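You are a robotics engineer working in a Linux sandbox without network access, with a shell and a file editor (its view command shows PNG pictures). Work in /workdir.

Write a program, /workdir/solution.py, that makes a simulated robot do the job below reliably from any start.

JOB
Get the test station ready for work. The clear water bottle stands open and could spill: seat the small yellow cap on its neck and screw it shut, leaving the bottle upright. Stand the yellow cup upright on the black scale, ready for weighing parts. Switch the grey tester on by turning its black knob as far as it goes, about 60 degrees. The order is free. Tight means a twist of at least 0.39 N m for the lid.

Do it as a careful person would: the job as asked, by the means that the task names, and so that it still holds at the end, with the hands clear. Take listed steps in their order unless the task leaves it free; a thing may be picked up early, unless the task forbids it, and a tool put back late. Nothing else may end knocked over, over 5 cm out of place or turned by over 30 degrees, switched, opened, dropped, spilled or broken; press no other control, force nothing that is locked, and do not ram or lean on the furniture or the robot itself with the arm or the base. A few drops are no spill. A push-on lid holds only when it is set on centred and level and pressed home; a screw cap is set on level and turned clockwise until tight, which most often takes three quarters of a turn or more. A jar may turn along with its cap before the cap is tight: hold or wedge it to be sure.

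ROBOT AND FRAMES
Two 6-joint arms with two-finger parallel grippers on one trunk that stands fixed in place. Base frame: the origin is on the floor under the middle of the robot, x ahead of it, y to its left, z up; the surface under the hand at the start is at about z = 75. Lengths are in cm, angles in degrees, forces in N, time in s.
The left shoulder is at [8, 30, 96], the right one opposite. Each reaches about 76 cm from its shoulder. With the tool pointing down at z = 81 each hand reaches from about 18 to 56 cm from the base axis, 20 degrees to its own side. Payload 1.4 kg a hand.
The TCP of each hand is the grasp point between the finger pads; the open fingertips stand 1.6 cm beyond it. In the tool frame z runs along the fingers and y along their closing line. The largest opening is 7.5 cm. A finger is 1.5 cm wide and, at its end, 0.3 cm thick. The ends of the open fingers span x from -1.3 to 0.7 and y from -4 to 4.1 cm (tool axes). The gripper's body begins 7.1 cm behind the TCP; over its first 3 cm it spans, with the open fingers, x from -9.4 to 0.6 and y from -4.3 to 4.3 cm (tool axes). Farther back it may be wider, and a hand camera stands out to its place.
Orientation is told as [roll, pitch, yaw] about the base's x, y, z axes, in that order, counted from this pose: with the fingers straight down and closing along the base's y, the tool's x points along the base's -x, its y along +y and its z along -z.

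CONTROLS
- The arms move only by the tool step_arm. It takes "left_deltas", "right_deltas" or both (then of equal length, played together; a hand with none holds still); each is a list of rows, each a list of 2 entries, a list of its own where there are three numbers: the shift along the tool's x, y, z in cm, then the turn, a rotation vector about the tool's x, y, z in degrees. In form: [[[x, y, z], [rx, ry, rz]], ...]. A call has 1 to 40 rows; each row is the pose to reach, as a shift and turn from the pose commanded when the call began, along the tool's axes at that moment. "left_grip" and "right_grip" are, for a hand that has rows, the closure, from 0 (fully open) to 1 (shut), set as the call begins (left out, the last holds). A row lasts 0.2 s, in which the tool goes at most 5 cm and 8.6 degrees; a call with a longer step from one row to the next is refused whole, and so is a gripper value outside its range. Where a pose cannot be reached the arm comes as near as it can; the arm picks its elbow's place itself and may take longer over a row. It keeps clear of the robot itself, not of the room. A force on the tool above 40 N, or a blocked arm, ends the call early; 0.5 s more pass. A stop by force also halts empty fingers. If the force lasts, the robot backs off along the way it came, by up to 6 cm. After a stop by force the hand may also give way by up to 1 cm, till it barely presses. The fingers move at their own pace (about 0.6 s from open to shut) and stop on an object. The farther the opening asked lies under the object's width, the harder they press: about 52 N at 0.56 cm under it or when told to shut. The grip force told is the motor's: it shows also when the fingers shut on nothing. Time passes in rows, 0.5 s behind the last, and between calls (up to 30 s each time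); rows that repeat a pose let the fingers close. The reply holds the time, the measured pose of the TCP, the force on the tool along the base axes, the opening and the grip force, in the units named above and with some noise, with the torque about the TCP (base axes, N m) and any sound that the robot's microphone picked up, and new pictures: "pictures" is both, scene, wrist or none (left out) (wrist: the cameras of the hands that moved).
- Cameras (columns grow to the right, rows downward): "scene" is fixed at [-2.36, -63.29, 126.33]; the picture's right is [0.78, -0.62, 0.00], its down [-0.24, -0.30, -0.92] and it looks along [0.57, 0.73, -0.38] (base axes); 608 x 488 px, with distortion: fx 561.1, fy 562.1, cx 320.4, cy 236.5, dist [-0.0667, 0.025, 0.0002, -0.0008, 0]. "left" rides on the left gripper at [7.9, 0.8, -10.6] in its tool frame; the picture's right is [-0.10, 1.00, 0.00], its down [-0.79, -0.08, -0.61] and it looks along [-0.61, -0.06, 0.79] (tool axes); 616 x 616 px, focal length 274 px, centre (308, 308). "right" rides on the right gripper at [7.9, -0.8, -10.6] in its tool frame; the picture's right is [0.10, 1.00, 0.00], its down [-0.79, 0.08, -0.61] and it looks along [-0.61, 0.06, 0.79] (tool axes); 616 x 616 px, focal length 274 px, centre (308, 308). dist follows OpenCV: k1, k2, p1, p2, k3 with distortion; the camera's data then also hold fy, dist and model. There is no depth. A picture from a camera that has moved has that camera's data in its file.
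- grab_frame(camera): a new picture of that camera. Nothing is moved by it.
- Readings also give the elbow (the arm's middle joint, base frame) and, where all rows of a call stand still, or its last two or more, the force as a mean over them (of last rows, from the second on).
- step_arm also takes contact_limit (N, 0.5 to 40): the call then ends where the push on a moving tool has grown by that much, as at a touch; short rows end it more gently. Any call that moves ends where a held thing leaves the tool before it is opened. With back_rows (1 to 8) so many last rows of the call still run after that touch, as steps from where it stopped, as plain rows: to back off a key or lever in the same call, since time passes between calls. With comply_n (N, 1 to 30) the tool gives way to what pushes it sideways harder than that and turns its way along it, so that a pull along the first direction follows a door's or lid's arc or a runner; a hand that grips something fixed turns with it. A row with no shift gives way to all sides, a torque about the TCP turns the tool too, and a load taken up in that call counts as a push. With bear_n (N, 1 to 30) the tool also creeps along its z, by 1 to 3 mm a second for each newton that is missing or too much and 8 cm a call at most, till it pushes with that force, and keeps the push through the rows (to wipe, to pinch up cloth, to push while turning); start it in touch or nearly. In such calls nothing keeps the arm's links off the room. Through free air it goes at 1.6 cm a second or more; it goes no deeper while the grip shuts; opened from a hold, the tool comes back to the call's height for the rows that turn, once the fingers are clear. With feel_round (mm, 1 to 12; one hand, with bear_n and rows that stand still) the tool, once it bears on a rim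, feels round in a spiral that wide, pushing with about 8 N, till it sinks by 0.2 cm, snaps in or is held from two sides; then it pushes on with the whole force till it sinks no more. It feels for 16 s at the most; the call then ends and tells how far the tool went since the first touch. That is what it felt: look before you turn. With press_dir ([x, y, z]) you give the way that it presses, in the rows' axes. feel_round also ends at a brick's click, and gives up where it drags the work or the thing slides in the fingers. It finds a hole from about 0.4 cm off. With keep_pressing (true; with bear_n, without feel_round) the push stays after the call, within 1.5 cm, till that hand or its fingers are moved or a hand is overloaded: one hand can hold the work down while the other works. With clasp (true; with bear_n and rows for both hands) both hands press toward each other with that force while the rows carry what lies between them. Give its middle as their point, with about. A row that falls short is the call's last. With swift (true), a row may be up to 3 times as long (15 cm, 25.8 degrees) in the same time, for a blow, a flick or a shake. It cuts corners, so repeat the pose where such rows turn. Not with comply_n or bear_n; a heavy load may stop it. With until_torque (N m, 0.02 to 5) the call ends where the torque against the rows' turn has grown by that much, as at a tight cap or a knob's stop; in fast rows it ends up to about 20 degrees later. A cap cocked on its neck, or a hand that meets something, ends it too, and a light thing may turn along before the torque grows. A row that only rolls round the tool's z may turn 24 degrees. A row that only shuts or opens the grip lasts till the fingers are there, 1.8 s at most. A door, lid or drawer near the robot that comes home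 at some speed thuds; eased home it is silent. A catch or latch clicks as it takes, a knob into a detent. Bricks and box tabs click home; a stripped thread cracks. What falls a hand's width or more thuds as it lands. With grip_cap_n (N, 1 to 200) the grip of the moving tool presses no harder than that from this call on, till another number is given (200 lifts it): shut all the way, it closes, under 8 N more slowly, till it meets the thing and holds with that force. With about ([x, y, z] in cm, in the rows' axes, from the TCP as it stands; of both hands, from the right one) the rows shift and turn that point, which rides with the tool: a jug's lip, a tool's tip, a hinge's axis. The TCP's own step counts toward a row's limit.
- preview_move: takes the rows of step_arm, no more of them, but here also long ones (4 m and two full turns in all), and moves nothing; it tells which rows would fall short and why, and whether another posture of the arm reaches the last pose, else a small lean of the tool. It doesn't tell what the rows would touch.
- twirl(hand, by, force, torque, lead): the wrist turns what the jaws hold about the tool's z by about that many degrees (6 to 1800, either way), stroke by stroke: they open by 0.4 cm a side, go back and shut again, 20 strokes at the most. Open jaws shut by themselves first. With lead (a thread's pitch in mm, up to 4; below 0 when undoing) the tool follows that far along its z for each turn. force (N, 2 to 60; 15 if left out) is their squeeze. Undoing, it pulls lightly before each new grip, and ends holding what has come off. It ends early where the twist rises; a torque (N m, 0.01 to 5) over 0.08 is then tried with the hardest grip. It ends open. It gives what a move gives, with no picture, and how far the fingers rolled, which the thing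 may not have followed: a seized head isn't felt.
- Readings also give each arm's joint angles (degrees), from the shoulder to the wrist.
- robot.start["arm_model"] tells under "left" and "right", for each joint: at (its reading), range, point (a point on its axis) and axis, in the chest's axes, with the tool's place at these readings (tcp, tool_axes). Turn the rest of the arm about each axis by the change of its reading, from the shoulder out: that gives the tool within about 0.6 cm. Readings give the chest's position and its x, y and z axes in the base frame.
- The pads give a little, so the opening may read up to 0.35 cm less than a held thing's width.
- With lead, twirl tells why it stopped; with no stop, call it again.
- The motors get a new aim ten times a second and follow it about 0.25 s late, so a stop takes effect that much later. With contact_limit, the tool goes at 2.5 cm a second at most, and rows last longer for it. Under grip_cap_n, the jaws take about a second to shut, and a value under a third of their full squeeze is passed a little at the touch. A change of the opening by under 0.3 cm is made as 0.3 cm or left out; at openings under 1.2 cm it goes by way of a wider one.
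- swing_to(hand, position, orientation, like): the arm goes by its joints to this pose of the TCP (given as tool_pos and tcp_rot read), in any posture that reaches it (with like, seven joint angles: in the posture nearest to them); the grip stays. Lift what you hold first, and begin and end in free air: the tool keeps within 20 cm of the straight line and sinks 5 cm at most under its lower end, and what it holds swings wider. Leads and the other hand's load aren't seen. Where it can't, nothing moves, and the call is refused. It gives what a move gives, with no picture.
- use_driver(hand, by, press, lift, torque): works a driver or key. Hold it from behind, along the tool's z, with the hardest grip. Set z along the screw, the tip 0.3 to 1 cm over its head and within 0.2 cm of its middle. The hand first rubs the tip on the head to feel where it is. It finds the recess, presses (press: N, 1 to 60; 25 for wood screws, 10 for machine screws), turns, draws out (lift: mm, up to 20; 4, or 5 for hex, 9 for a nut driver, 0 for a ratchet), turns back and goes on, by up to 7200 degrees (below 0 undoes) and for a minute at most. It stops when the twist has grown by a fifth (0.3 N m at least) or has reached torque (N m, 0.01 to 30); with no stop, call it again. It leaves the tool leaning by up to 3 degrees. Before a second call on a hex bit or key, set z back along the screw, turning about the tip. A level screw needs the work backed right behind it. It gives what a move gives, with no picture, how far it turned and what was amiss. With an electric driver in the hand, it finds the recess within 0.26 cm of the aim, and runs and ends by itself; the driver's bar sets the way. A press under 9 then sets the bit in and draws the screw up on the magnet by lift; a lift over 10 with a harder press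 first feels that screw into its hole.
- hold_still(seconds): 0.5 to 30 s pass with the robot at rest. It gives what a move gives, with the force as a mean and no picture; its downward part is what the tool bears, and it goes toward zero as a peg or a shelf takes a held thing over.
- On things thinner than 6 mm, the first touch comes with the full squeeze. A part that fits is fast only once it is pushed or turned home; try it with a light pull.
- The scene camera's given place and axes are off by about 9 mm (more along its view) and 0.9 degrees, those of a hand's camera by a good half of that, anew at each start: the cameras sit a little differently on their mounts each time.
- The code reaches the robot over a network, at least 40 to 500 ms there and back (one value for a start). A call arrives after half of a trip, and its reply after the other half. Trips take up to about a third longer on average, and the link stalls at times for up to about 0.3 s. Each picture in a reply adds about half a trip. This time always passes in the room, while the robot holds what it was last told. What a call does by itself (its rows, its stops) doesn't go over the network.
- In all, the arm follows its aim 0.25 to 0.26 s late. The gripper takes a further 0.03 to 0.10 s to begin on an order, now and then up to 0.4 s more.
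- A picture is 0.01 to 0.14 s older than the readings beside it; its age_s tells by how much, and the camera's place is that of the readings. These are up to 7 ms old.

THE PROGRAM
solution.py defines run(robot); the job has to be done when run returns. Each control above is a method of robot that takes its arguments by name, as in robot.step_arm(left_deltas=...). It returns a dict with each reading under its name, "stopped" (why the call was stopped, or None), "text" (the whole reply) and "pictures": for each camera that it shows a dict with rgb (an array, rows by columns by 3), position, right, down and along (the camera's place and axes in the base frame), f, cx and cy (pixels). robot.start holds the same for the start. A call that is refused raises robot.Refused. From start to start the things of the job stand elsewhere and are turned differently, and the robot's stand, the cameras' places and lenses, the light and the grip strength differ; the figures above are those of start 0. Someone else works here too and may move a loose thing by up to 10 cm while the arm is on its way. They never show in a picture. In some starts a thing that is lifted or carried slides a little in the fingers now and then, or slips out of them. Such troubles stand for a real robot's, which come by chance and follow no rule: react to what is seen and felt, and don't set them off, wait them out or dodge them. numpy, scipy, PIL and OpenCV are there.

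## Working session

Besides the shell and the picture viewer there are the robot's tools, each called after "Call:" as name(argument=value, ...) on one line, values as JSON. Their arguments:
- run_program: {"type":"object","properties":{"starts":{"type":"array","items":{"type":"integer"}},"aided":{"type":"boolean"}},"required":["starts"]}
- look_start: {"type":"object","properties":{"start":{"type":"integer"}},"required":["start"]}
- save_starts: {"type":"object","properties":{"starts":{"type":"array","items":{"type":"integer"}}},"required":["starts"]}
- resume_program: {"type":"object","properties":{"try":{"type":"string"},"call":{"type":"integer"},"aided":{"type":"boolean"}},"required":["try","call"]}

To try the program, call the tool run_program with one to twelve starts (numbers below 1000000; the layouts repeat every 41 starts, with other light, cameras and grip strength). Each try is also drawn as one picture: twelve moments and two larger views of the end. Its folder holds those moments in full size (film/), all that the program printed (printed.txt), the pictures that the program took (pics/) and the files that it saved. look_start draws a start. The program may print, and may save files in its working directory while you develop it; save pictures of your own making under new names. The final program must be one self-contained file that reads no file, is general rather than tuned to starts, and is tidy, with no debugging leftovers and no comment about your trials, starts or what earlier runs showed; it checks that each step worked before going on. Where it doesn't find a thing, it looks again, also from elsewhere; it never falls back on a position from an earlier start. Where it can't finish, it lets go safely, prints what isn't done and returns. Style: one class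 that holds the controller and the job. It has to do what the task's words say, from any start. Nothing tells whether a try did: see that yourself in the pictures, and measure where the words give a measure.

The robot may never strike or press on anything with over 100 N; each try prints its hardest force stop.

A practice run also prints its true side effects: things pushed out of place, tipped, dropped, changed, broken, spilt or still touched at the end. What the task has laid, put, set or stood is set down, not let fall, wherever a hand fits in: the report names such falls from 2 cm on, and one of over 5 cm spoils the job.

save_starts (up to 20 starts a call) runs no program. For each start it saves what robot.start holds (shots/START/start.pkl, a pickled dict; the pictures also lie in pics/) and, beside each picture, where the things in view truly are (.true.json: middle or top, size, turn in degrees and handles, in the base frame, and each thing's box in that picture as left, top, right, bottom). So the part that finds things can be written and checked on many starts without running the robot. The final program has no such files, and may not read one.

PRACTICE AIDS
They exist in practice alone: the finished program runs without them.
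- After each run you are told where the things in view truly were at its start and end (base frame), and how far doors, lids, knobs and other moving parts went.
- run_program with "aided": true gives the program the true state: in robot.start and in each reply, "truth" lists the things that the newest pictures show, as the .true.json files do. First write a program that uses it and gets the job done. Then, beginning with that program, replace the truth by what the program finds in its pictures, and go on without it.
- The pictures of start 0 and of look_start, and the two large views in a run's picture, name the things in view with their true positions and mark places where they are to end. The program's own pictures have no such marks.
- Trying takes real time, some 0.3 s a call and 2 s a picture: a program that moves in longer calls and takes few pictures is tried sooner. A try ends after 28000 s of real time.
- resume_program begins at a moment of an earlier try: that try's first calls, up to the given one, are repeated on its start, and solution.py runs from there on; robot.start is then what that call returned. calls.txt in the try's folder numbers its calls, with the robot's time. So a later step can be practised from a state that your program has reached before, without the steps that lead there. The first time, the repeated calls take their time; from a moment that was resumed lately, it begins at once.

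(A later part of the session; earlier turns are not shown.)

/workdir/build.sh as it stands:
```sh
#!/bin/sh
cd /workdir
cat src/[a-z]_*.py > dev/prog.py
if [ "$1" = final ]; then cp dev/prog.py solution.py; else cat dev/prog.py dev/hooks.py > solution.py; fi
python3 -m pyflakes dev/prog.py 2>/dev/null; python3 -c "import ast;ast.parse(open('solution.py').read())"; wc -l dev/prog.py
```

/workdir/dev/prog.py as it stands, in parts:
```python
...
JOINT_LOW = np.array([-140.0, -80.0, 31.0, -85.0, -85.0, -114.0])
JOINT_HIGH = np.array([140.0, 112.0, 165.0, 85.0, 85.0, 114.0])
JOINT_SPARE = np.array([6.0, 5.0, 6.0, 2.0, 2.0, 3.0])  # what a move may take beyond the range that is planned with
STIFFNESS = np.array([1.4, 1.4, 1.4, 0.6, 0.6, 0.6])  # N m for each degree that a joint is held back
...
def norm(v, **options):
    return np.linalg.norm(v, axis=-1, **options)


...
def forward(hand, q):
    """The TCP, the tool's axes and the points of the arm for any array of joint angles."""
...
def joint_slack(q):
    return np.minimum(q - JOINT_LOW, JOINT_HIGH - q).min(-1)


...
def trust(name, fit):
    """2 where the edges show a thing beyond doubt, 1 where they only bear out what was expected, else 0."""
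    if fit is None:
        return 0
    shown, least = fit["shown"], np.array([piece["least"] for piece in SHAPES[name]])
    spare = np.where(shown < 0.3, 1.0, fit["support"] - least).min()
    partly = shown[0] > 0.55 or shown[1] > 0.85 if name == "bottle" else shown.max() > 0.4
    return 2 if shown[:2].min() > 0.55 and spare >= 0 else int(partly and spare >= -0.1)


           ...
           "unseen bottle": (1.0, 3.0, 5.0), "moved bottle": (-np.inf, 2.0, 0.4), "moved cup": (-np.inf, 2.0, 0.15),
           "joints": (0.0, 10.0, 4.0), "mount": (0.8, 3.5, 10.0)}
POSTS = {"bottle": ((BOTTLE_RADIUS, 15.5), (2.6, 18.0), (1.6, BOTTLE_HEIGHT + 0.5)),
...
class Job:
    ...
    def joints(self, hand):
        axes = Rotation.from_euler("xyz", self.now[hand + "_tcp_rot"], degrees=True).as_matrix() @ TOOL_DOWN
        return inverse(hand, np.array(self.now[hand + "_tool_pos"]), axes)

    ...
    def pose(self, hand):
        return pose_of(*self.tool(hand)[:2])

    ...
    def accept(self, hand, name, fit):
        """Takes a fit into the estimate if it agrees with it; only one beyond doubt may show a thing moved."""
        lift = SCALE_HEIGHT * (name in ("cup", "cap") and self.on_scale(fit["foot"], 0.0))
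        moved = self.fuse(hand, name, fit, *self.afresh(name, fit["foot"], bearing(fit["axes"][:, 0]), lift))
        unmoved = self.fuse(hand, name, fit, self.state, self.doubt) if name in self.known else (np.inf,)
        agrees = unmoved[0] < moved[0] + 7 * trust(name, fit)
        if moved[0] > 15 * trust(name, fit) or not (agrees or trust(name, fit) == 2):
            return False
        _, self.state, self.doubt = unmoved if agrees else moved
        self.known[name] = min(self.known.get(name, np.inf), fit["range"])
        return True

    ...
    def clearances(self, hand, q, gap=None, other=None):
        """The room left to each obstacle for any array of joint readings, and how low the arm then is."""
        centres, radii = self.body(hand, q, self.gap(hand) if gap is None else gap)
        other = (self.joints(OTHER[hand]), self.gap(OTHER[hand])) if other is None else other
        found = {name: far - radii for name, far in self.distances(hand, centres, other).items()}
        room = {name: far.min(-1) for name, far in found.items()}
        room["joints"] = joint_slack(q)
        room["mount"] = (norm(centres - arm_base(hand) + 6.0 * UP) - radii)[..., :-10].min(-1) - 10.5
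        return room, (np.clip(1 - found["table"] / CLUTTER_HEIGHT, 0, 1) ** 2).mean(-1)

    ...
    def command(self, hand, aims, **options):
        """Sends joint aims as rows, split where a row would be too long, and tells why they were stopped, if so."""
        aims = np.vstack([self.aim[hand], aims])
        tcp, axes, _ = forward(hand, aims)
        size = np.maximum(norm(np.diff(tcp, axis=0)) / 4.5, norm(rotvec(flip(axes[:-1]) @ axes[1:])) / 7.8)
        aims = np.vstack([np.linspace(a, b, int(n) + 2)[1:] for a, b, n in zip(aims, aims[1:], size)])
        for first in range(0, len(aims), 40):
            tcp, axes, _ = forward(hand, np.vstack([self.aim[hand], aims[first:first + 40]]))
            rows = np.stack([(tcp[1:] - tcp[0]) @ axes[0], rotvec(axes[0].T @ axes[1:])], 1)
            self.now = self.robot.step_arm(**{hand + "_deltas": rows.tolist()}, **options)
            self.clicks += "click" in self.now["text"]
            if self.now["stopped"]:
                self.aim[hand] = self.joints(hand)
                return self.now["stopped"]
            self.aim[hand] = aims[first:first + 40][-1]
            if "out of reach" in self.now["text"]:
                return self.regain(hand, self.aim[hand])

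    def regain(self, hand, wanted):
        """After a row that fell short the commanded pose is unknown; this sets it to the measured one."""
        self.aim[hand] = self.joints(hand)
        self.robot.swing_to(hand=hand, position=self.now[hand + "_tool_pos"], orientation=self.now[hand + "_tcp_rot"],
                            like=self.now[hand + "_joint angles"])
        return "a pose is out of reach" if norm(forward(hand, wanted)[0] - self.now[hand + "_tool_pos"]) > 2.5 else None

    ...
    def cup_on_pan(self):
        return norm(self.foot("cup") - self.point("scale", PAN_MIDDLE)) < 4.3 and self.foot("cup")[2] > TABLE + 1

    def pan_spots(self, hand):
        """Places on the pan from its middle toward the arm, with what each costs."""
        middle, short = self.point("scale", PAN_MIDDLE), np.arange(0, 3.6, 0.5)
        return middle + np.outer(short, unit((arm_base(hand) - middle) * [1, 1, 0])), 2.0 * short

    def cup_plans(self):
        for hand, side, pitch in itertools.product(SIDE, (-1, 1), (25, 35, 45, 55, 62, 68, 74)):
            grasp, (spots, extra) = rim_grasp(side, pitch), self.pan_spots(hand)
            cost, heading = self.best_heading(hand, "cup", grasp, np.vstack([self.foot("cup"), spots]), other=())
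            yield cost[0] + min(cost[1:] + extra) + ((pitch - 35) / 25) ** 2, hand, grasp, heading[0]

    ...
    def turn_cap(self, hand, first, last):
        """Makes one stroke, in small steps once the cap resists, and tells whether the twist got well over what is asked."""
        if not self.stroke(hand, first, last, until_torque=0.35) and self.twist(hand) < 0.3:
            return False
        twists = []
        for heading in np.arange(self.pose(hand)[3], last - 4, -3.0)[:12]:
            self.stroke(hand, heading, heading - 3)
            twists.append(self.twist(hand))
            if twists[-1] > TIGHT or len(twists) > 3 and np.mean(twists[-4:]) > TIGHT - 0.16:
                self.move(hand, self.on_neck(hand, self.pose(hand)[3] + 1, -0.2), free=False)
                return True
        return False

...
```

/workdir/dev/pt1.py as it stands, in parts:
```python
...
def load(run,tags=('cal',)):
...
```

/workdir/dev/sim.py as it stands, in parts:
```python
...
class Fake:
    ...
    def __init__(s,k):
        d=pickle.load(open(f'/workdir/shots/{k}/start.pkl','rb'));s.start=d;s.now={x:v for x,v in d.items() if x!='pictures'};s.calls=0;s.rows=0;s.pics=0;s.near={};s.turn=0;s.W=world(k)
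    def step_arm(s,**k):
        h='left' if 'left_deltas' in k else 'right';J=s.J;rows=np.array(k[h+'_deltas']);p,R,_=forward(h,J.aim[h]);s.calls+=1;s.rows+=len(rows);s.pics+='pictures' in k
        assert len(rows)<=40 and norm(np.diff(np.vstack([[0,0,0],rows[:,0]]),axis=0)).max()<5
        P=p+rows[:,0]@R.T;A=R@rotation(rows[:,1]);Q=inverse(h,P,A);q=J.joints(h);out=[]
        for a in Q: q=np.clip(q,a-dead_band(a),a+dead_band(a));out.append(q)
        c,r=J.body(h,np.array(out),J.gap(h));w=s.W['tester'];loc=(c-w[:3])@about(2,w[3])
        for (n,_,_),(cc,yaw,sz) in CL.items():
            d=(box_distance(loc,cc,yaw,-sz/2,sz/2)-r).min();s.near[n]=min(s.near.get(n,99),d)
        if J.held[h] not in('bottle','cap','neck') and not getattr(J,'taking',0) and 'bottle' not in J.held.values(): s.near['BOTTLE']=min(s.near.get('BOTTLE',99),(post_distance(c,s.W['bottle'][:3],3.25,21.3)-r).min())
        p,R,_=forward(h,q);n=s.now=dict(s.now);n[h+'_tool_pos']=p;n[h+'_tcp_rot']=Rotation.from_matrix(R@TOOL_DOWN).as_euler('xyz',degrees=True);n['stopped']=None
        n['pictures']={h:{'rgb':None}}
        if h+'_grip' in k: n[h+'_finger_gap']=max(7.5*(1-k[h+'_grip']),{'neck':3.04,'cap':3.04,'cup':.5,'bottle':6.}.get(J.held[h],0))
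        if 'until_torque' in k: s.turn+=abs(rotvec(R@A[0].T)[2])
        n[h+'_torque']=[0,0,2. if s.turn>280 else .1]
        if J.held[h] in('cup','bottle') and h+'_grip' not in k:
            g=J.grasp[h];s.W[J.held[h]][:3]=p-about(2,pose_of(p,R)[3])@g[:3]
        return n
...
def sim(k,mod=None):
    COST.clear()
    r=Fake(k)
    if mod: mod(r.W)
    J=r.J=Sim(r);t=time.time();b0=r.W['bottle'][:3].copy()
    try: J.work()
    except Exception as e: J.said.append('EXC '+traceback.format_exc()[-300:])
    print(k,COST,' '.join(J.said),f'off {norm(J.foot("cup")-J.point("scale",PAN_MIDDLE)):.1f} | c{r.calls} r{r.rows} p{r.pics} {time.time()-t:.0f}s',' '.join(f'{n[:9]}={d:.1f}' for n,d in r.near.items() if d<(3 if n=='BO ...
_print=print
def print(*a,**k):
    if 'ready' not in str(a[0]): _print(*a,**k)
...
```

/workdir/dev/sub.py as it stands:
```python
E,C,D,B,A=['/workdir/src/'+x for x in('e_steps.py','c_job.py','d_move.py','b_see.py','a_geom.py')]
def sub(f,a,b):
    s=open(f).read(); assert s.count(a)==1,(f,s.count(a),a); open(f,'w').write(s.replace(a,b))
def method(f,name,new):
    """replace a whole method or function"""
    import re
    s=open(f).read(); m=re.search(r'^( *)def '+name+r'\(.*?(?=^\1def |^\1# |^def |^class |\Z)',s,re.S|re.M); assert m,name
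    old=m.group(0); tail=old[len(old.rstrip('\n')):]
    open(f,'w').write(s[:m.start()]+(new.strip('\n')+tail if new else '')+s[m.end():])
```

```bash
cd /workdir && export OMP_NUM_THREADS=1 && cat > /tmp/e1.py <<'EOF'
exec(open('/workdir/dev/sub.py').read())
sub(D,'''            if self.now["stopped"]:
                self.aim[hand] = self.joints(hand)
                return self.now["stopped"]
            self.aim[hand] = aims[first:first + 40][-1]
            if "out of reach" in self.now["text"]:
                return self.regain(hand, self.aim[hand])
''','''            self.aim[hand] = last = aims[first:first + 40][-1]
            stopped = self.now["stopped"]
            if stopped or "out of reach" in self.now["text"]:
                self.aim[hand] = self.joints(hand)
                if "torque grew" not in (stopped or ""):
                    self.regain(hand)
                short = norm(forward(hand, last)[0] - self.now[hand + "_tool_pos"])
                return stopped or ("a pose is out of reach" if short > 2.5 else None)
''')
method(D,'regain','''    def regain(self, hand):
        """After a stop or a row that fell short the commanded pose is unknown; this sets it to the measured one."""
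        self.robot.swing_to(hand=hand, position=self.now[hand + "_tool_pos"], orientation=self.now[hand + "_tcp_rot"],
                            like=self.now[hand + "_joint angles"])
''')
sub(D,'''        room["joints"] = joint_slack(q)
''','''        room["joints"], room["stretch"] = joint_slack(q), q[..., 2] - JOINT_LOW[2]
''')
sub(C,'''"joints": (0.0, 10.0, 4.0), "mount"''','''"joints": (0.0, 10.0, 4.0), "stretch": (-np.inf, 14.0, 10.0), "mount"''')
sub(A,'JOINT_SPARE = np.array([6.0, 5.0, 6.0,','JOINT_SPARE = np.array([6.0, 5.0, 1.5,')
sub(C,'if moved[0] > 15 * trust(name, fit) or','if moved[0] > (30 if name == "neck" else 15) * trust(name, fit) or')
sub(B,'''    partly = shown[0] > 0.55 or shown[1] > 0.85 if name == "bottle" else shown.max() > 0.4
''','''    partly = shown[0] > 0.55 or shown[1] > 0.85 if name == "bottle" else shown.max() > (0.2 if name == "cup" else 0.4)
''')
EOF
python3 /tmp/e1.py && sed -i 's/s.near={};s.turn=0/s.near={};s.elbow=99;s.turn=0/; s/        c,r=J.body(h,np.array(out),J.gap(h))/        s.elbow=min(s.elbow,Q[:,2].min());c,r=J.body(h,np.array(out),J.gap(h))/; s/ | c{r.calls}/ el {r.elbow:.0f} | c{r.calls}/' dev/sim.py && sed -i "s/n\['stopped'\]=None/n['stopped']=None;n['text']=''/" dev/sim.py && ./build.sh && (python3 dev/sim.py $(seq 0 20) > /tmp/a.txt & python3 dev/sim.py $(seq 21 40) > /tmp/b.txt; wait); cat /tmp/a.txt /tmp/b.txt | cut -c1-230
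```

```text
1426 dev/prog.py
0 [10, 0, 3, 3, 9, 5] Kr-1[ 73  57 -85] cup:r p35 r-8 h38 s1 cap:l p52 r0 h-72 bottle:r p85 r0 h36 tw 5..-60 off 0.0 el 41 | c110 r722 p30 8s BOTTLE=2.4
1 [10, 0, 3, 3, 7, 4] Kr-1[ 68  57 -85] cup:r p35 r-8 h44 s1 cap:l p48 r0 h-65 bottle:r p85 r0 h29 tw -2..-67 off 0.0 el 41 | c110 r728 p30 8s BOTTLE=2.4
2 [8, 0, 3, 3, 5, 3] Kr-1[32 60 85] cup:r p35 r8 h46 s-1 cap:l p42 r0 h-42 bottle:r p85 r0 h53 tw -0..-65 off 0.0 el 49 | c109 r676 p30 7s BOTTLE=2.4
3 [6, 0, 3, 3, 5, 3] Kr-1[27 60 75] cup:r p35 r-8 h23 s1 cap:l p42 r0 h-48 bottle:r p85 r0 h62 tw 10..-55 off 0.0 el 40 | c108 r665 p30 7s BOTTLE=2.4
4 [10, 0, 3, 3, 8, 3] Kr-1[ 73  57 -85] cup:r p35 r-8 h34 s1 cap:l p48 r0 h-83 bottle:r p85 r0 h36 tw 5..-60 off 0.0 el 41 | c111 r718 p30 8s BOTTLE=2.4
5 [11, 0, 3, 3, 6, 4] Kr-1[ 73  62 -85] cup:r p45 r7 h37 s-1 cap:l p48 r0 h-15 bottle:r p85 r0 h33 tw 4..-61 off 0.0 el 38 | c110 r713 p30 7s BOTTLE=2.4
6 [7, 0, 3, 3, 5, 3] Kr-1[32 60 75] cup:r p35 r8 h39 s-1 cap:l p42 r0 h-30 bottle:r p85 r0 h66 tw 12..-53 off 0.0 el 47 | c109 r673 p30 8s BOTTLE=2.4
7 [8, 1, 3, 3, 5, 3] Kr-1[32 55 75] cup:r p35 r8 h31 s-1 cap:l p42 r0 h-15 bottle:r p85 r0 h73 tw 18..-47 off 0.0 el 38 | c109 r661 p30 8s BOTTLE=2.4
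8 [8, 0, 3, 3, 18, 5] Kr-1[32 60 75] cup:r p45 r7 h35 s-1 cap:l p52 r-6 h-72 bottle:r p85 r0 h42 tw -13..-78 off 0.0 el 40 | c108 r676 p30 9s BOTTLE=2.4
9 [10, 0, 3, 3, 4, 3] Kr-1[ 78  57 -85] cup:r p35 r8 h29 s-1 cap:l p42 r0 h-9 bottle:r p85 r0 h62 tw 9..-56 off 0.0 el 44 | c112 r708 p30 9s BOTTLE=2.5
10 [6, 1, 4, 4, 5, 3] Kl1[-32  65 -75] cup:r p62 r-5 h14 s1 cap:l p42 r0 h-2 bottle:r p85 r0 h77 tw 25..-40 off 0.0 el 44 | c108 r687 p30 6s BOTTLE=2.4
11 [9, 1, 3, 3, 9, 5] Kr-1[37 55 85] cup:r p45 r7 h23 s-1 cap:l p52 r0 h-83 bottle:r p85 r0 h51 tw -11..-76 off 0.0 el 41 | c107 r665 p30 7s BOTTLE=2.4
12 [9, 0, 3, 3, 9, 3] Kr-1[ 73  57 -85] cup:r p35 r-8 h32 s1 cap:l p48 r0 h-69 bottle:r p85 r0 h39 tw 8..-57 off 0.0 el 48 | c110 r717 p30 7s BOTTLE=2.4
13 [6, 0, 3, 3, 6, 3] Kr-1[27 60 75] cup:r p35 r-8 h48 s1 cap:l p42 r0 h-63 bottle:r p85 r0 h49 tw -5..-70 off 0.0 el 41 | c109 r690 p30 7s BOTTLE=2.4
14 [7, 1, 3, 3, 6, 3] Kr-1[27 60 75] cup:r p45 r7 h28 s-1 cap:l p42 r0 h-48 bottle:r p85 r0 h42 tw -11..-76 off 0.0 el 41 | c110 r679 p30 7s BOTTLE=2.4
15 [7, 1, 3, 3, 6, 3] Kr-1[27 60 75] cup:r p45 r-7 h44 s1 cap:l p42 r0 h-50 bottle:r p85 r0 h67 tw 15..-50 off 0.0 el 41 | c109 r689 p30 8s BOTTLE=2.4
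16 [6, 0, 3, 3, 16, 3] Kr-1[22 60 75] cup:r p35 r8 h59 s-1 cap:l p48 r7 h55 bottle:r p85 r0 h50 tw -8..-73 off 0.0 el 38 | c109 r695 p30 8s BOTTLE=2.4
17 [6, 0, 3, 3, 15, 3] Kr-1[22 60 75] cup:r p35 r8 h49 s-1 cap:l p42 r0 h55 bottle:r p85 r0 h51 tw -2..-67 off 0.0 el 34 | c110 r682 p30 7s BOTTLE=1.9
18 [11, 1, 3, 3, 4, 3] Kr-1[ 73  57 -85] cup:r p35 r-8 h45 s1 cap:l p42 r0 h-21 bottle:r p85 r0 h54 tw 1..-64 off 0.0 el 50 | c113 r733 p30 8s BOTTLE=2.4
19 [10, 0, 3, 3, 7, 4] Kr-1[ 73  57 -85] cup:r p35 r-8 h33 s1 cap:l p48 r0 h-69 bottle:r p85 r0 h36 tw 8..-57 off 0.0 el 42 | c112 r729 p30 7s BOTTLE=2.4
20 [10, 1, 3, 3, 5, 3] Kr-1[ 78  57 -85] cup:r p35 r-8 h55 s1 cap:l p42 r0 h-33 bottle:r p85 r0 h26 tw -6..-71 off 0.0 el 49 | c113 r748 p30 10s BOTTLE=2.4
21 [6, 0, 3, 3, 23, 5] Kr-1[27 60 75] cup:r p35 r8 h28 s-1 cap:l p52 r-6 h-72 bottle:r p85 r0 h46 tw -14..-79 off 0.0 el 37 | c108 r673 p30 8s BOTTLE=2.4
22 [7, 0, 3, 3, 6, 3] Kr-1[22 50 75] cup:r p35 r8 h22 s-1 cap:l p42 r0 h-49 bottle:r p85 r0 h63 tw 8..-57 off 0.0 el 39 | c107 r653 p30 8s BOTTLE=2.4
23 [10, 0, 3, 3, 8, 3] Kr-1[ 73  57 -85] cup:r p35 r8 h40 s-1 cap:l p48 r0 h-69 bottle:r p85 r0 h38 tw 8..-57 off 0.0 el 47 | c108 r723 p30 7s BOTTLE=2.4
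24 [6, 2, 3, 3, 5, 3] Kr-1[22 60 75] cup:r p25 r11 h50 s-1 cap:r p42 r0 h55 bottle:l p85 r0 h-59 tw 62..-3 off 0.0 el 54 | c110 r711 p30 8s BOTTLE=2.3
25 [7, 0, 3, 3, 10, 3] Kr-1[22 60 75] cup:r p35 r-8 h27 s1 cap:l p42 r0 h-67 bottle:r p85 r0 h27 tw -11..-76 off 0.0 el 45 | c109 r674 p30 7s BOTTLE=2.4
26 [7, 0, 3, 3, 29, 5] Kr-1[32 65 75] cup:r p45 r-7 h23 s1 cap:l p52 r6 h39 bottle:r p85 r0 h51 tw 3..-62 off 0.0 el 38 | c108 r682 p30 6s BOTTLE=2.1
27 [8, 0, 3, 3, 18, 5] Kr-1[32 60 75] cup:r p35 r-8 h38 s1 cap:l p52 r-6 h-72 bottle:r p85 r0 h41 tw -9..-74 off 0.0 el 41 | c108 r677 p30 7s BOTTLE=2.4
28 [11, 0, 3, 3, 4, 3] Kr-1[ 78  57 -85] cup:r p35 r-8 h44 s1 cap:l p42 r0 h-15 bottle:r p85 r0 h17 tw -5..-70 off 0.0 el 40 | c113 r732 p30 8s BOTTLE=2.4
29 [6, 1, 3, 3, 6, 4] Kl1[-22  65 -85] cup:l p55 r6 h-44 s-1 cap:l p42 r0 h-28 bottle:r p85 r0 h104 tw -45..-110 off 0.0 el 55 | c109 r672 p30 7s BOTTLE=2.4
30 [8, 0, 3, 3, 34, 3] Kr-1[37 55 85] cup:r p35 r-8 h31 s1 cap:l p48 r-7 h-66 bottle:r p85 r0 h43 tw -6..-71 off 0.0 el 46 | c109 r677 p30 8s BOTTLE=1.2
31 [6, 0, 3, 3, 6, 3] Kr-1[22 60 75] cup:r p35 r8 h26 s-1 cap:l p42 r0 h-67 bottle:r p85 r0 h71 tw 18..-47 off 0.0 el 45 | c109 r670 p30 7s BOTTLE=2.4
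32 [6, 0, 3, 3, 24, 5] Kr-1[27 60 75] cup:r p35 r-8 h37 s1 cap:l p52 r6 h54 bottle:r p85 r0 h49 tw -3..-68 off 0.0 el 41 | c109 r691 p30 7s BOTTLE=2.4
33 [6, 3, 3, 3, 5, 3] Kl1[-22  65 -85] cup:r p68 r5 h52 s-1 cap:r p42 r0 h33 bottle:l p85 r0 h-85 tw 101..36 off 0.0 el 45 | c107 r691 p30 6s BOTTLE=2.3
34 [6, 9, 10, 10, 6, 4] Kl1[-22  70 -85] cup:r p74 r5 h18 s-1 cap:r p48 r0 h24 bottle:l p85 r0 h-84 tw 105..40 off 3.0 el 43 | c107 r687 p30 5s BOTTLE=2.4
35 [6, 0, 3, 3, 13, 3] Kr-1[27 60 75] cup:r p35 r8 h24 s-1 cap:l p48 r7 h51 bottle:r p85 r0 h51 tw -3..-68 off 0.0 el 39 | c109 r677 p30 7s BOTTLE=2.4
36 [7, 0, 3, 3, 12, 3] Kr-1[27 60 75] cup:r p35 r-8 h32 s1 cap:l p48 r-7 h-63 bottle:r p85 r0 h43 tw -14..-79 off 0.0 el 41 | c109 r677 p30 8s BOTTLE=2.4
37 [9, 0, 3, 3, 5, 3] Kr-1[37 55 85] cup:r p35 r8 h45 s-1 cap:l p42 r0 h-9 bottle:r p85 r0 h68 tw 17..-48 off 0.0 el 44 | c113 r697 p30 7s BOTTLE=2.4
38 [6, 0, 3, 3, 5, 4] Kr-1[27 60 75] cup:r p35 r8 h37 s-1 cap:l p42 r0 h-22 bottle:r p85 r0 h77 tw -38..-103 off 0.0 el 53 | c107 r671 p30 6s BOTTLE=2.4
39 [6, 1, 3, 3, 5, 3] Kr-1[27 60 75] cup:r p35 r8 h29 s-1 cap:l p42 r0 h-21 bottle:r p85 r0 h76 tw 24..-41 off 0.0 el 41 | c109 r672 p30 7s BOTTLE=2.4
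40 [6, 0, 3, 3, 5, 3] Kr-1[27 60 75] cup:r p35 r8 h46 s-1 cap:l p42 r0 h-21 bottle:r p85 r0 h75 tw 24..-41 off 0.0 el 41 | c108 r672 p30 6s BOTTLE=2.4
```

```bash
cd /workdir && export OMP_NUM_THREADS=1 && cat > /tmp/e2.py <<'EOF'
exec(open('/workdir/dev/sub.py').read())
sub(E,'PAN_MIDDLE)) < 4.3 and','PAN_MIDDLE)) < 4.8 and')
sub(E,'np.arange(0, 3.6, 0.5)','np.arange(0, 4.6, 0.5)')
sub(E,'* [1, 1, 0])), 2.0 * short','* [1, 1, 0])), 2.0 * short + 6.0 * np.maximum(short - 3, 0) ** 2')
sub(E,'(25, 35, 45, 55, 62, 68, 74)','(25, 35, 45, 55, 62, 68, 74, 78)')
sub(E,'np.arange(self.pose(hand)[3], last - 4, -3.0)[:12]','np.arange(self.pose(hand)[3], last - 1, -3.0)[:12]')
EOF
python3 /tmp/e2.py && ./build.sh && python3 dev/sim.py 10 29 33 34 | cut -c1-230; python3 - <<'EOF'
import pickle
L=pickle.load(open('/workdir/dev/layouts.pkl','rb'))
for k in (10,29,33,34): print(k,L[k]['bench scale pan'])
EOF
```

```text
1426 dev/prog.py
10 [6, 1, 4, 4, 5, 3] Kl1[-32  65 -75] cup:r p62 r-5 h14 s1 cap:l p42 r0 h-2 bottle:r p85 r0 h77 tw 25..-40 off 0.0 el 44 | c108 r687 p30 7s BOTTLE=2.4
29 [6, 1, 3, 3, 6, 4] Kl1[-22  65 -85] cup:l p55 r6 h-44 s-1 cap:l p42 r0 h-28 bottle:r p85 r0 h104 tw -45..-110 off 0.0 el 55 | c109 r672 p30 7s BOTTLE=2.4
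33 [6, 3, 3, 3, 5, 3] Kl1[-22  65 -85] cup:r p68 r5 h52 s-1 cap:r p42 r0 h33 bottle:l p85 r0 h-85 tw 101..36 off 0.0 el 45 | c107 r691 p30 6s BOTTLE=2.3
34 [6, 8, 8, 8, 6, 4] Kl1[-22  70 -85] cup:r p78 r5 h24 s-1 cap:r p48 r0 h24 bottle:l p85 r0 h-84 tw 105..40 off 2.0 el 42 | c107 r693 p30 6s BOTTLE=2.4
10 {'name': 'bench scale pan', 'top': [70.8, -2.0, 76.8], 'size': [14.6, 14.0], 'yaw': -90.0}
29 {'name': 'bench scale pan', 'top': [65.8, 3.0, 76.8], 'size': [14.6, 14.0], 'yaw': -90.0}
33 {'name': 'bench scale pan', 'top': [75.8, -17.0, 76.8], 'size': [14.6, 14.0], 'yaw': -90.0}
34 {'name': 'bench scale pan', 'top': [80.8, -12.0, 76.8], 'size': [14.6, 14.0], 'yaw': -90.0}
```

Call:
run_program(starts=[279,280,272,250,255,260,284,275], aided=true)

```text
start 279: the program ran to its end; ended at 448 s after 223 calls; force stops 1, the hardest at 40 N; side effects: none; picture: runs/033_start279/film.png
truly, at the start (base frame, cm): plastic cup middle [47.5, -13.1, 80.0], turned 123.0 degrees; bench scale pan top [75.8, -17.0, 76.8], turned -90.0 degrees; tester power knob middle [72.1, 2.8, 79.0], turned to 0.0 degrees (shut 0.0, open 60.0); water bottle middle [35.4, -12.0, 85.6], turned 145.0 degrees; switch wire middle [43.6, 32.3, 75.1]; first switch lever middle [40.0, 37.1, 75.3], turned to -0.0 degrees (shut 0.0, open 16.0); micro switch middle [40.0, 38.5, 75.3], turned -90.0 degrees; micro switch middle [46.1, 38.2, 75.4], turned -91.0 degrees; lid middle [45.0, 14.0, 75.6], turned -90.0 degrees; test switch middle [60.0, -28.5, 75.3], turned -90.0 degrees; switch wire middle [43.2, 50.3, 75.1]; switch wire middle [47.0, 49.4, 75.2]; switch wire middle [45.8, 50.7, 75.3]; black wire middle [62.4, 26.1, 75.3]; ferrite core middle [63.1, 34.0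, 75.7], turned -87.0 degrees; black wire middle [62.1, 39.9, 75.4]
truly, at the end (base frame, cm): plastic cup middle [76.1, -16.7, 81.8], turned 75.0 degrees; bench scale pan top [75.8, -17.0, 76.8], turned -90.0 degrees; tester power knob middle [72.1, 2.8, 79.0], turned to 60.0 degrees (shut 0.0, open 60.0); water bottle middle [35.0, -12.5, 85.6], turned 134.0 degrees; lid middle [35.0, -12.5, 96.0], turned 57.0 degrees; micro switch middle [40.0, 38.5, 75.3], turned -90.0 degrees; switch wire middle [43.6, 32.3, 75.1]; micro switch middle [46.1, 38.2, 75.4], turned -91.0 degrees; switch wire middle [43.2, 50.3, 75.1]; switch wire middle [45.8, 50.7, 75.3]; switch wire middle [47.0, 49.4, 75.2]; test switch middle [60.0, -28.5, 75.3], turned -90.0 degrees; batch card middle [62.0, -44.0, 75.1], turned -86.0 degrees; black wire middle [62.4, 26.1, 75.3]
truly, parts that move: tester power knob turns from 0 (shut) to 60 (open) degrees: 0 at the start, 0 to 60 on the way, 60 at the end; first switch lever turns from 0 (shut) to 16 (open) degrees: -0 at the start, -0 to -0 on the way, -0 at the end; bench scale tare button slides from 0 (shut) to 2 (open) mm: -0 at the start, -0 to -0 on the way, -0 at the end; test switch lever turns from 0 (shut) to 16 (open) degrees: -0 at the start, -0 to -0 on the way, -0 at the end; tenth switch lever turns from 0 (shut) to 16 (open) degrees: -0 at the start, -0 to -0 on the way, -0 at the end; fourteenth switch lever turns from 0 (shut) to 16 (open) degrees: -0 at the start, -0 to -0 on the way, -0 at the end
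Trouble: the left arm was stopped: stopped in row 9 (left hand): the force on the tool passed its limit at 40 N (the readings are from after the stop); the commanded pose is now the measured one.
Trouble: the cap does not sink on the neck.
Trouble: the cap does not sink on the neck.
The test station is ready.

start 280: the program ran to its end; ended at 382 s after 177 calls; force stops 0; side effects: none; picture: runs/033_start280/film.png
truly, at the start (base frame, cm): plastic cup middle [47.1, -21.0, 80.0], turned -158.0 degrees; bench scale pan top [80.8, -12.0, 76.8], turned -90.0 degrees; tester power knob middle [77.1, 7.8, 79.0], turned to 0.0 degrees (shut 0.0, open 60.0); water bottle middle [38.7, -6.8, 85.6], turned 55.0 degrees; switch wire middle [48.6, 37.3, 75.1]; first switch lever middle [45.0, 42.1, 75.3], turned to -0.0 degrees (shut 0.0, open 16.0); micro switch middle [45.0, 43.5, 75.3], turned -90.0 degrees; lid middle [50.0, 19.0, 75.6], turned -90.0 degrees; micro switch middle [51.1, 43.2, 75.4], turned -91.0 degrees; test switch middle [65.0, -23.5, 75.3], turned -90.0 degrees; switch wire middle [48.2, 55.3, 75.1]; switch wire middle [52.0, 54.4, 75.2]; plug block middle [66.7, 23.8, 75.7], turned -91.0 degrees; black wire middle [67.4, 31.1, 75.3]; switch wire middle [50.8, 55.7, 75.3]; batch card middle [67.0, -39.0, 75.1], turned -86.0 degrees
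truly, at the end (base frame, cm): plastic cup middle [47.1, -21.0, 80.0], turned -158.0 degrees; bench scale pan top [80.8, -12.0, 76.8], turned -90.0 degrees; tester power knob middle [77.1, 7.8, 79.0], turned to 60.0 degrees (shut 0.0, open 60.0); water bottle middle [39.0, -6.8, 85.6], turned 52.0 degrees; micro switch middle [45.0, 43.5, 75.3], turned -90.0 degrees; lid middle [39.0, -6.8, 96.0], turned -34.0 degrees; switch wire middle [48.6, 37.3, 75.1]; micro switch middle [51.1, 43.2, 75.4], turned -91.0 degrees; switch wire middle [48.2, 55.3, 75.1]; switch wire middle [50.8, 55.7, 75.3]; switch wire middle [52.0, 54.4, 75.2]
truly, parts that move: tester power knob turns from 0 (shut) to 60 (open) degrees: 0 at the start, 0 to 60 on the way, 60 at the end; first switch lever turns from 0 (shut) to 16 (open) degrees: -0 at the start, -0 to -0 on the way, -0 at the end; bench scale tare button slides from 0 (shut) to 2 (open) mm: -0 at the start, -0 to -0 on the way, -0 at the end; tenth switch lever turns from 0 (shut) to 16 (open) degrees: -0 at the start, -0 to -0 on the way, -0 at the end; test switch lever turns from 0 (shut) to 16 (open) degrees: -0 at the start, -0 to -0 on the way, -0 at the end
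Trouble: the cup is not where it was.
Trouble: the cup is not where it was.
Trouble: the cup is not where it was.
Trouble: the cup is not where it was.
Trouble: the cup is not where it was.
Trouble: the cup is not where it was.
Trouble: the cup is not where it was.
Trouble: the cup is not where it was.
Not done: the cup is not on the scale.

start 272: the program ran to its end; ended at 295 s after 150 calls; force stops 0; side effects: none; picture: runs/033_start272/film.png
truly, at the start (base frame, cm): plastic cup middle [39.6, -16.0, 80.0], turned 170.0 degrees; bench scale pan top [66.3, -26.7, 76.8], turned -135.0 degrees; tester power knob middle [77.7, -10.1, 79.0], turned to 0.0 degrees (shut 0.0, open 60.0); water bottle middle [58.5, 23.3, 85.6], turned 79.0 degrees; batch card middle [37.5, -36.1, 75.1], turned -131.0 degrees; test switch lever middle [46.0, -24.7, 75.3], turned to -0.0 degrees (shut 0.0, open 16.0); test switch middle [47.0, -23.7, 75.3], turned -135.0 degrees; rubber stamp middle [47.4, -43.1, 78.9], turned -125.0 degrees; marker pen middle [53.0, -36.1, 75.9], turned -50.0 degrees; bench scale tare button middle [55.1, -23.3, 76.9], slid to -0.0 (shut 0.0, open 0.2); ink pad middle [28.8, -46.1, 75.8], turned -135.0 degrees; sponge middle [41.7, -53.0, 76.6]; switch wire middle [56.4, -12.9, 75.1]; switch wire middle [57.8, -14.2, 75.1]; bench scale middle [65.1, -25.5, 75.9], turned -135.0 degrees; lid middle [66.5, 17.0, 75.6], turned -135.0 degrees
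truly, at the end (base frame, cm): plastic cup middle [66.8, -26.7, 81.8], turned 148.0 degrees; bench scale pan top [66.3, -26.7, 76.8], turned -135.0 degrees; tester power knob middle [77.7, -10.1, 79.0], turned to 60.0 degrees (shut 0.0, open 60.0); water bottle middle [58.4, 23.1, 85.6], turned 76.0 degrees; ink pad middle [28.8, -46.1, 75.8], turned -135.0 degrees; batch card middle [37.5, -36.1, 75.1], turned -131.0 degrees; rubber stamp middle [47.4, -43.1, 78.9], turned -125.0 degrees; lid middle [58.4, 23.1, 96.0], turned -93.0 degrees; sponge middle [41.7, -53.0, 76.6]; pliers middle [27.5, -57.6, 75.8], turned -40.0 degrees; test switch lever middle [46.0, -24.7, 75.3], turned to -0.0 degrees (shut 0.0, open 16.0); test switch middle [47.0, -23.7, 75.3], turned -135.0 degrees; marker pen middle [53.0, -36.1, 75.9], turned -50.0 degrees; bench scale tare button middle [55.1, -23.3, 76.9], slid to -0.0 (shut 0.0, open 0.2)
truly, parts that move: tester power knob turns from 0 (shut) to 60 (open) degrees: 0 at the start, 0 to 60 on the way, 60 at the end; test switch lever turns from 0 (shut) to 16 (open) degrees: -0 at the start, -0 to -0 on the way, -0 at the end; bench scale tare button slides from 0 (shut) to 2 (open) mm: -0 at the start, -0 to -0 on the way, -0 at the end; top bench pedestal drawer slides from 0 (shut) to 455 (open) mm: 0 at the start, 0 to 0 on the way, 0 at the end; tenth switch lever turns from 0 (shut) to 16 (open) degrees: -0 at the start, -0 to -0 on the way, -0 at the end; first switch lever turns from 0 (shut) to 16 (open) degrees: -0 at the start, -0 to -0 on the way, -0 at the end
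The test station is ready.

start 250: the program ran to its end; ended at 327 s after 149 calls; force stops 0; side effects: none; picture: runs/033_start250/film.png
truly, at the start (base frame, cm): plastic cup middle [41.6, -6.4, 80.0], turned -162.0 degrees; bench scale pan top [59.3, -26.7, 76.8], turned -135.0 degrees; tester power knob middle [70.7, -10.1, 79.0], turned to 0.0 degrees (shut 0.0, open 60.0); water bottle middle [56.4, 6.3, 85.6], turned -48.0 degrees; test switch lever middle [39.0, -24.7, 75.3], turned to -0.0 degrees (shut 0.0, open 16.0); test switch middle [39.9, -23.7, 75.3], turned -135.0 degrees; marker pen middle [46.0, -36.1, 75.9], turned -50.0 degrees; bench scale tare button middle [48.0, -23.3, 76.9], slid to -0.0 (shut 0.0, open 0.2); rubber stamp middle [40.3, -43.1, 78.9], turned -125.0 degrees; batch card middle [30.4, -36.1, 75.1], turned -131.0 degrees; bench scale middle [58.0, -25.5, 75.9], turned -135.0 degrees; switch wire middle [50.7, -14.2, 75.1]; switch wire middle [49.4, -12.9, 75.1]; sponge middle [34.6, -53.0, 76.6]; lid middle [59.4, 17.0, 75.6], turned -135.0 degrees; ink pad middle [21.8, -46.1, 75.8], turned -135.0 degrees
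truly, at the end (base frame, cm): plastic cup middle [59.8, -26.8, 81.8], turned 163.0 degrees; bench scale pan top [59.3, -26.7, 76.8], turned -135.0 degrees; tester power knob middle [70.7, -10.1, 79.0], turned to 60.0 degrees (shut 0.0, open 60.0); water bottle middle [56.3, 6.2, 85.6], turned -47.0 degrees; rubber stamp middle [40.3, -43.1, 78.9], turned -125.0 degrees; batch card middle [30.4, -36.1, 75.1], turned -131.0 degrees; ink pad middle [21.8, -46.1, 75.8], turned -135.0 degrees; sponge middle [34.6, -53.0, 76.6]; marker pen middle [46.0, -36.1, 75.9], turned -50.0 degrees; test switch lever middle [39.0, -24.7, 75.3], turned to -0.0 degrees (shut 0.0, open 16.0); test switch middle [39.9, -23.7, 75.3], turned -135.0 degrees; pliers middle [20.4, -57.6, 75.8], turned -40.0 degrees; bench scale tare button middle [48.0, -23.3, 76.9], slid to -0.0 (shut 0.0, open 0.2); bench scale middle [58.0, -25.5, 75.9], turned -135.0 degrees; lid middle [56.3, 6.2, 96.0], turned 42.0 degrees; switch wire middle [50.7, -14.2, 75.1]
truly, parts that move: tester power knob turns from 0 (shut) to 60 (open) degrees: 0 at the start, 0 to 60 on the way, 60 at the end; test switch lever turns from 0 (shut) to 16 (open) degrees: -0 at the start, -0 to -0 on the way, -0 at the end; bench scale tare button slides from 0 (shut) to 2 (open) mm: -0 at the start, -0 to -0 on the way, -0 at the end
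The test station is ready.

start 255: the program ran to its end; ended at 391 s after 153 calls; force stops 0; side effects: none; picture: runs/033_start255/film.png
truly, at the start (base frame, cm): plastic cup middle [37.8, -12.2, 80.0], turned -3.0 degrees; bench scale pan top [62.8, -23.2, 76.8], turned -135.0 degrees; tester power knob middle [74.2, -6.6, 79.0], turned to 0.0 degrees (shut 0.0, open 60.0); water bottle middle [49.3, 3.7, 85.6], turned -56.0 degrees; batch card middle [33.9, -32.5, 75.1], turned -131.0 degrees; rubber stamp middle [43.8, -39.6, 78.9], turned -125.0 degrees; test switch lever middle [42.5, -21.2, 75.3], turned to -0.0 degrees (shut 0.0, open 16.0); marker pen middle [49.5, -32.5, 75.9], turned -50.0 degrees; test switch middle [43.5, -20.2, 75.3], turned -135.0 degrees; bench scale tare button middle [51.5, -19.7, 76.9], slid to -0.0 (shut 0.0, open 0.2); sponge middle [38.2, -49.5, 76.6]; ink pad middle [25.3, -42.6, 75.8], turned -135.0 degrees; bench scale middle [61.5, -21.9, 75.9], turned -135.0 degrees; switch wire middle [54.2, -10.7, 75.1]; switch wire middle [52.9, -9.4, 75.1]; lid middle [62.9, 20.5, 75.6], turned -135.0 degrees
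truly, at the end (base frame, cm): plastic cup middle [63.5, -23.2, 81.8], turned -16.0 degrees; bench scale pan top [62.8, -23.2, 76.8], turned -135.0 degrees; tester power knob middle [74.2, -6.6, 79.0], turned to 60.0 degrees (shut 0.0, open 60.0); water bottle middle [49.4, 4.0, 85.6], turned -58.0 degrees; ink pad middle [25.3, -42.6, 75.8], turned -135.0 degrees; batch card middle [33.9, -32.5, 75.1], turned -131.0 degrees; rubber stamp middle [43.8, -39.6, 78.9], turned -125.0 degrees; sponge middle [38.2, -49.5, 76.6]; pliers middle [24.0, -54.0, 75.8], turned -40.0 degrees; marker pen middle [49.5, -32.5, 75.9], turned -50.0 degrees; test switch lever middle [42.5, -21.2, 75.3], turned to -0.0 degrees (shut 0.0, open 16.0); test switch middle [43.5, -20.2, 75.3], turned -135.0 degrees; bench scale tare button middle [51.5, -19.7, 76.9], slid to -0.0 (shut 0.0, open 0.2); lid middle [49.4, 4.0, 96.0], turned -29.0 degrees; parts bin middle [49.1, -66.1, 81.2], turned -135.0 degrees
truly, parts that move: tester power knob turns from 0 (shut) to 60 (open) degrees: 0 at the start, 0 to 60 on the way, 60 at the end; test switch lever turns from 0 (shut) to 16 (open) degrees: -0 at the start, -0 to -0 on the way, -0 at the end; bench scale tare button slides from 0 (shut) to 2 (open) mm: -0 at the start, -0 to -0 on the way, -0 at the end; tenth switch lever turns from 0 (shut) to 16 (open) degrees: -0 at the start, -0 to -0 on the way, -0 at the end; first switch lever turns from 0 (shut) to 16 (open) degrees: -0 at the start, -0 to -0 on the way, -0 at the end
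The test station is ready.

start 260: the program ran to its end; ended at 692 s after 298 calls; force stops 0; side effects: none; picture: runs/033_start260/film.png
truly, at the start (base frame, cm): plastic cup middle [42.4, 0.1, 80.0], turned -147.0 degrees; bench scale pan top [62.8, -23.2, 76.8], turned -135.0 degrees; tester power knob middle [74.2, -6.6, 79.0], turned to 0.0 degrees (shut 0.0, open 60.0); water bottle middle [52.0, 12.0, 85.6], turned 142.0 degrees; batch card middle [33.9, -32.5, 75.1], turned -131.0 degrees; rubber stamp middle [43.8, -39.6, 78.9], turned -125.0 degrees; test switch lever middle [42.5, -21.2, 75.3], turned to -0.0 degrees (shut 0.0, open 16.0); marker pen middle [49.5, -32.5, 75.9], turned -50.0 degrees; test switch middle [43.5, -20.2, 75.3], turned -135.0 degrees; bench scale tare button middle [51.5, -19.7, 76.9], slid to -0.0 (shut 0.0, open 0.2); sponge middle [38.2, -49.5, 76.6]; ink pad middle [25.3, -42.6, 75.8], turned -135.0 degrees; bench scale middle [61.5, -21.9, 75.9], turned -135.0 degrees; switch wire middle [54.2, -10.7, 75.1]; switch wire middle [52.9, -9.4, 75.1]; lid middle [62.9, 20.5, 75.6], turned -135.0 degrees
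truly, at the end (base frame, cm): plastic cup middle [63.2, -21.6, 81.8], turned -170.0 degrees; bench scale pan top [62.8, -23.2, 76.8], turned -135.0 degrees; tester power knob middle [74.2, -6.6, 79.0], turned to 60.0 degrees (shut 0.0, open 60.0); water bottle middle [52.0, 12.0, 85.6], turned 141.0 degrees; ink pad middle [25.3, -42.6, 75.8], turned -135.0 degrees; batch card middle [33.9, -32.5, 75.1], turned -131.0 degrees; rubber stamp middle [43.8, -39.6, 78.9], turned -125.0 degrees; sponge middle [38.2, -49.5, 76.6]; pliers middle [24.0, -54.0, 75.8], turned -40.0 degrees; marker pen middle [49.5, -32.5, 75.9], turned -50.0 degrees; lid middle [52.0, 12.0, 96.3], turned -168.0 degrees; test switch lever middle [42.5, -21.2, 75.3], turned to -0.0 degrees (shut 0.0, open 16.0); test switch middle [43.5, -20.2, 75.3], turned -135.0 degrees; bench scale tare button middle [51.5, -19.7, 76.9], slid to -0.0 (shut 0.0, open 0.2); parts bin middle [49.1, -66.1, 81.2], turned -135.0 degrees; parts bin middle [61.9, -53.4, 81.2], turned -135.0 degrees
truly, parts that move: tester power knob turns from 0 (shut) to 60 (open) degrees: 0 at the start, 0 to 60 on the way, 60 at the end; test switch lever turns from 0 (shut) to 16 (open) degrees: -0 at the start, -0 to -0 on the way, -0 at the end; bench scale tare button slides from 0 (shut) to 2 (open) mm: -0 at the start, -0 to -0 on the way, -0 at the end
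Trouble: the fingers have missed the neck.
Trouble: the cap is nowhere to be seen.
Trouble: the cap is nowhere to be seen.
Trouble: the cap is nowhere to be seen.
Trouble: the cap is nowhere to be seen.
Trouble: the cap is nowhere to be seen.
Trouble: the cap is nowhere to be seen.
Trouble: the cap is nowhere to be seen.
Not done: the bottle is not shut.

start 284: the program ran to its end; ended at 377 s after 164 calls; force stops 0; side effects: none; picture: runs/033_start284/film.png
truly, at the start (base frame, cm): plastic cup middle [31.8, -17.8, 80.0], turned -47.0 degrees; bench scale pan top [62.8, -30.3, 76.8], turned -135.0 degrees; tester power knob middle [74.2, -13.7, 79.0], turned to 0.0 degrees (shut 0.0, open 60.0); water bottle middle [42.1, 1.4, 85.6], turned 30.0 degrees; test switch lever middle [42.5, -28.2, 75.3], turned to -0.0 degrees (shut 0.0, open 16.0); test switch middle [43.5, -27.3, 75.3], turned -135.0 degrees; bench scale tare button middle [51.5, -26.8, 76.9], slid to -0.0 (shut 0.0, open 0.2); batch card middle [33.9, -39.6, 75.1], turned -131.0 degrees; marker pen middle [49.5, -39.6, 75.9], turned -50.0 degrees; rubber stamp middle [43.8, -46.7, 78.9], turned -125.0 degrees; switch wire middle [52.9, -16.5, 75.1]; switch wire middle [54.2, -17.8, 75.1]; bench scale middle [61.5, -29.0, 75.9], turned -135.0 degrees; ink pad middle [25.3, -49.6, 75.8], turned -135.0 degrees; sponge middle [38.2, -56.6, 76.6]; lid middle [62.9, 13.4, 75.6], turned -135.0 degrees
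truly, at the end (base frame, cm): plastic cup middle [63.4, -30.2, 81.8], turned -79.0 degrees; bench scale pan top [62.8, -30.3, 76.8], turned -135.0 degrees; tester power knob middle [74.2, -13.7, 79.0], turned to 60.0 degrees (shut 0.0, open 60.0); water bottle middle [42.2, 1.4, 85.6], turned 24.0 degrees; batch card middle [33.9, -39.6, 75.1], turned -131.0 degrees; ink pad middle [25.3, -49.6, 75.8], turned -135.0 degrees; rubber stamp middle [43.8, -46.7, 78.9], turned -125.0 degrees; test switch lever middle [42.5, -28.2, 75.3], turned to -0.0 degrees (shut 0.0, open 16.0); test switch middle [43.5, -27.3, 75.3], turned -135.0 degrees; sponge middle [38.2, -56.6, 76.6]; marker pen middle [49.5, -39.6, 75.9], turned -50.0 degrees; bench scale tare button middle [51.5, -26.8, 76.9], slid to -0.0 (shut 0.0, open 0.2); pliers middle [24.0, -61.1, 75.8], turned -40.0 degrees; lid middle [42.2, 1.4, 96.0], turned -73.0 degrees; switch wire middle [52.9, -16.5, 75.1]; switch wire middle [54.2, -17.8, 75.1]
truly, parts that move: tester power knob turns from 0 (shut) to 60 (open) degrees: 0 at the start, 0 to 60 on the way, 60 at the end; test switch lever turns from 0 (shut) to 16 (open) degrees: -0 at the start, -0 to -0 on the way, -0 at the end; bench scale tare button slides from 0 (shut) to 2 (open) mm: -0 at the start, -0 to -0 on the way, -0 at the end; top bench pedestal drawer slides from 0 (shut) to 455 (open) mm: 0 at the start, 0 to 0 on the way, 0 at the end; tenth switch lever turns from 0 (shut) to 16 (open) degrees: -0 at the start, -0 to -0 on the way, -0 at the end; first switch lever turns from 0 (shut) to 16 (open) degrees: -0 at the start, -0 to -0 on the way, -0 at the end
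The test station is ready.

start 275: the program ran to its end; ended at 312 s after 149 calls; force stops 0; side effects: none; picture: runs/033_start275/film.png
truly, at the start (base frame, cm): plastic cup middle [40.2, -10.5, 80.0], turned -134.0 degrees; bench scale pan top [65.8, 3.0, 76.8], turned -90.0 degrees; tester power knob middle [62.1, 22.8, 79.0], turned to 0.0 degrees (shut 0.0, open 60.0); water bottle middle [24.3, 14.4, 85.6], turned 91.0 degrees; lid middle [35.0, 34.0, 75.6], turned -90.0 degrees; thin wire end middle [34.7, 39.8, 75.1], turned -79.0 degrees; ink pad middle [53.0, -37.2, 75.8], turned -90.0 degrees; batch card middle [52.0, -24.0, 75.1], turned -86.0 degrees; plug block middle [51.7, 38.8, 75.7], turned -91.0 degrees; plug block middle [55.3, 39.3, 75.4], turned -86.0 degrees; black wire middle [52.4, 46.1, 75.3]; plug block middle [59.4, 38.8, 75.4], turned -91.0 degrees; red wire middle [54.1, 46.4, 75.3]; test switch lever middle [50.0, -9.9, 75.3], turned to -0.0 degrees (shut 0.0, open 16.0); switch wire middle [33.6, 52.3, 75.1]; test switch middle [50.0, -8.5, 75.3], turned -90.0 degrees
truly, at the end (base frame, cm): plastic cup middle [67.1, 3.7, 81.8], turned -125.0 degrees; bench scale pan top [65.8, 3.0, 76.8], turned -90.0 degrees; tester power knob middle [62.1, 22.8, 79.0], turned to 60.0 degrees (shut 0.0, open 60.0); water bottle middle [24.4, 14.5, 85.6], turned 90.0 degrees; switch wire middle [33.6, 52.3, 75.1]; ink pad middle [53.0, -37.2, 75.8], turned -90.0 degrees; micro switch middle [30.0, 58.5, 75.3], turned -90.0 degrees; micro switch middle [36.1, 58.2, 75.4], turned -91.0 degrees; plug block middle [51.7, 38.8, 75.7], turned -91.0 degrees; black wire middle [52.4, 46.1, 75.3]; plug block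 middle [55.3, 39.3, 75.4], turned -86.0 degrees; batch card middle [52.0, -24.0, 75.1], turned -86.0 degrees; red wire middle [54.1, 46.4, 75.3]; ferrite core middle [53.1, 54.0, 75.7], turned -87.0 degrees; plug block middle [59.4, 38.8, 75.4], turned -91.0 degrees; pliers middle [60.2, -46.3, 75.8], turned 5.0 degrees
truly, parts that move: tester power knob turns from 0 (shut) to 60 (open) degrees: 0 at the start, 0 to 60 on the way, 60 at the end; test switch lever turns from 0 (shut) to 16 (open) degrees: -0 at the start, -0 to -0 on the way, -0 at the end; first switch lever turns from 0 (shut) to 16 (open) degrees: -0 at the start, -0 to -0 on the way, -0 at the end; bench scale tare button slides from 0 (shut) to 2 (open) mm: -0 at the start, -0 to -0 on the way, -0 at the end; tenth switch lever turns from 0 (shut) to 16 (open) degrees: -0 at the start, -0 to -0 on the way, -0 at the end
The test station is ready.
```

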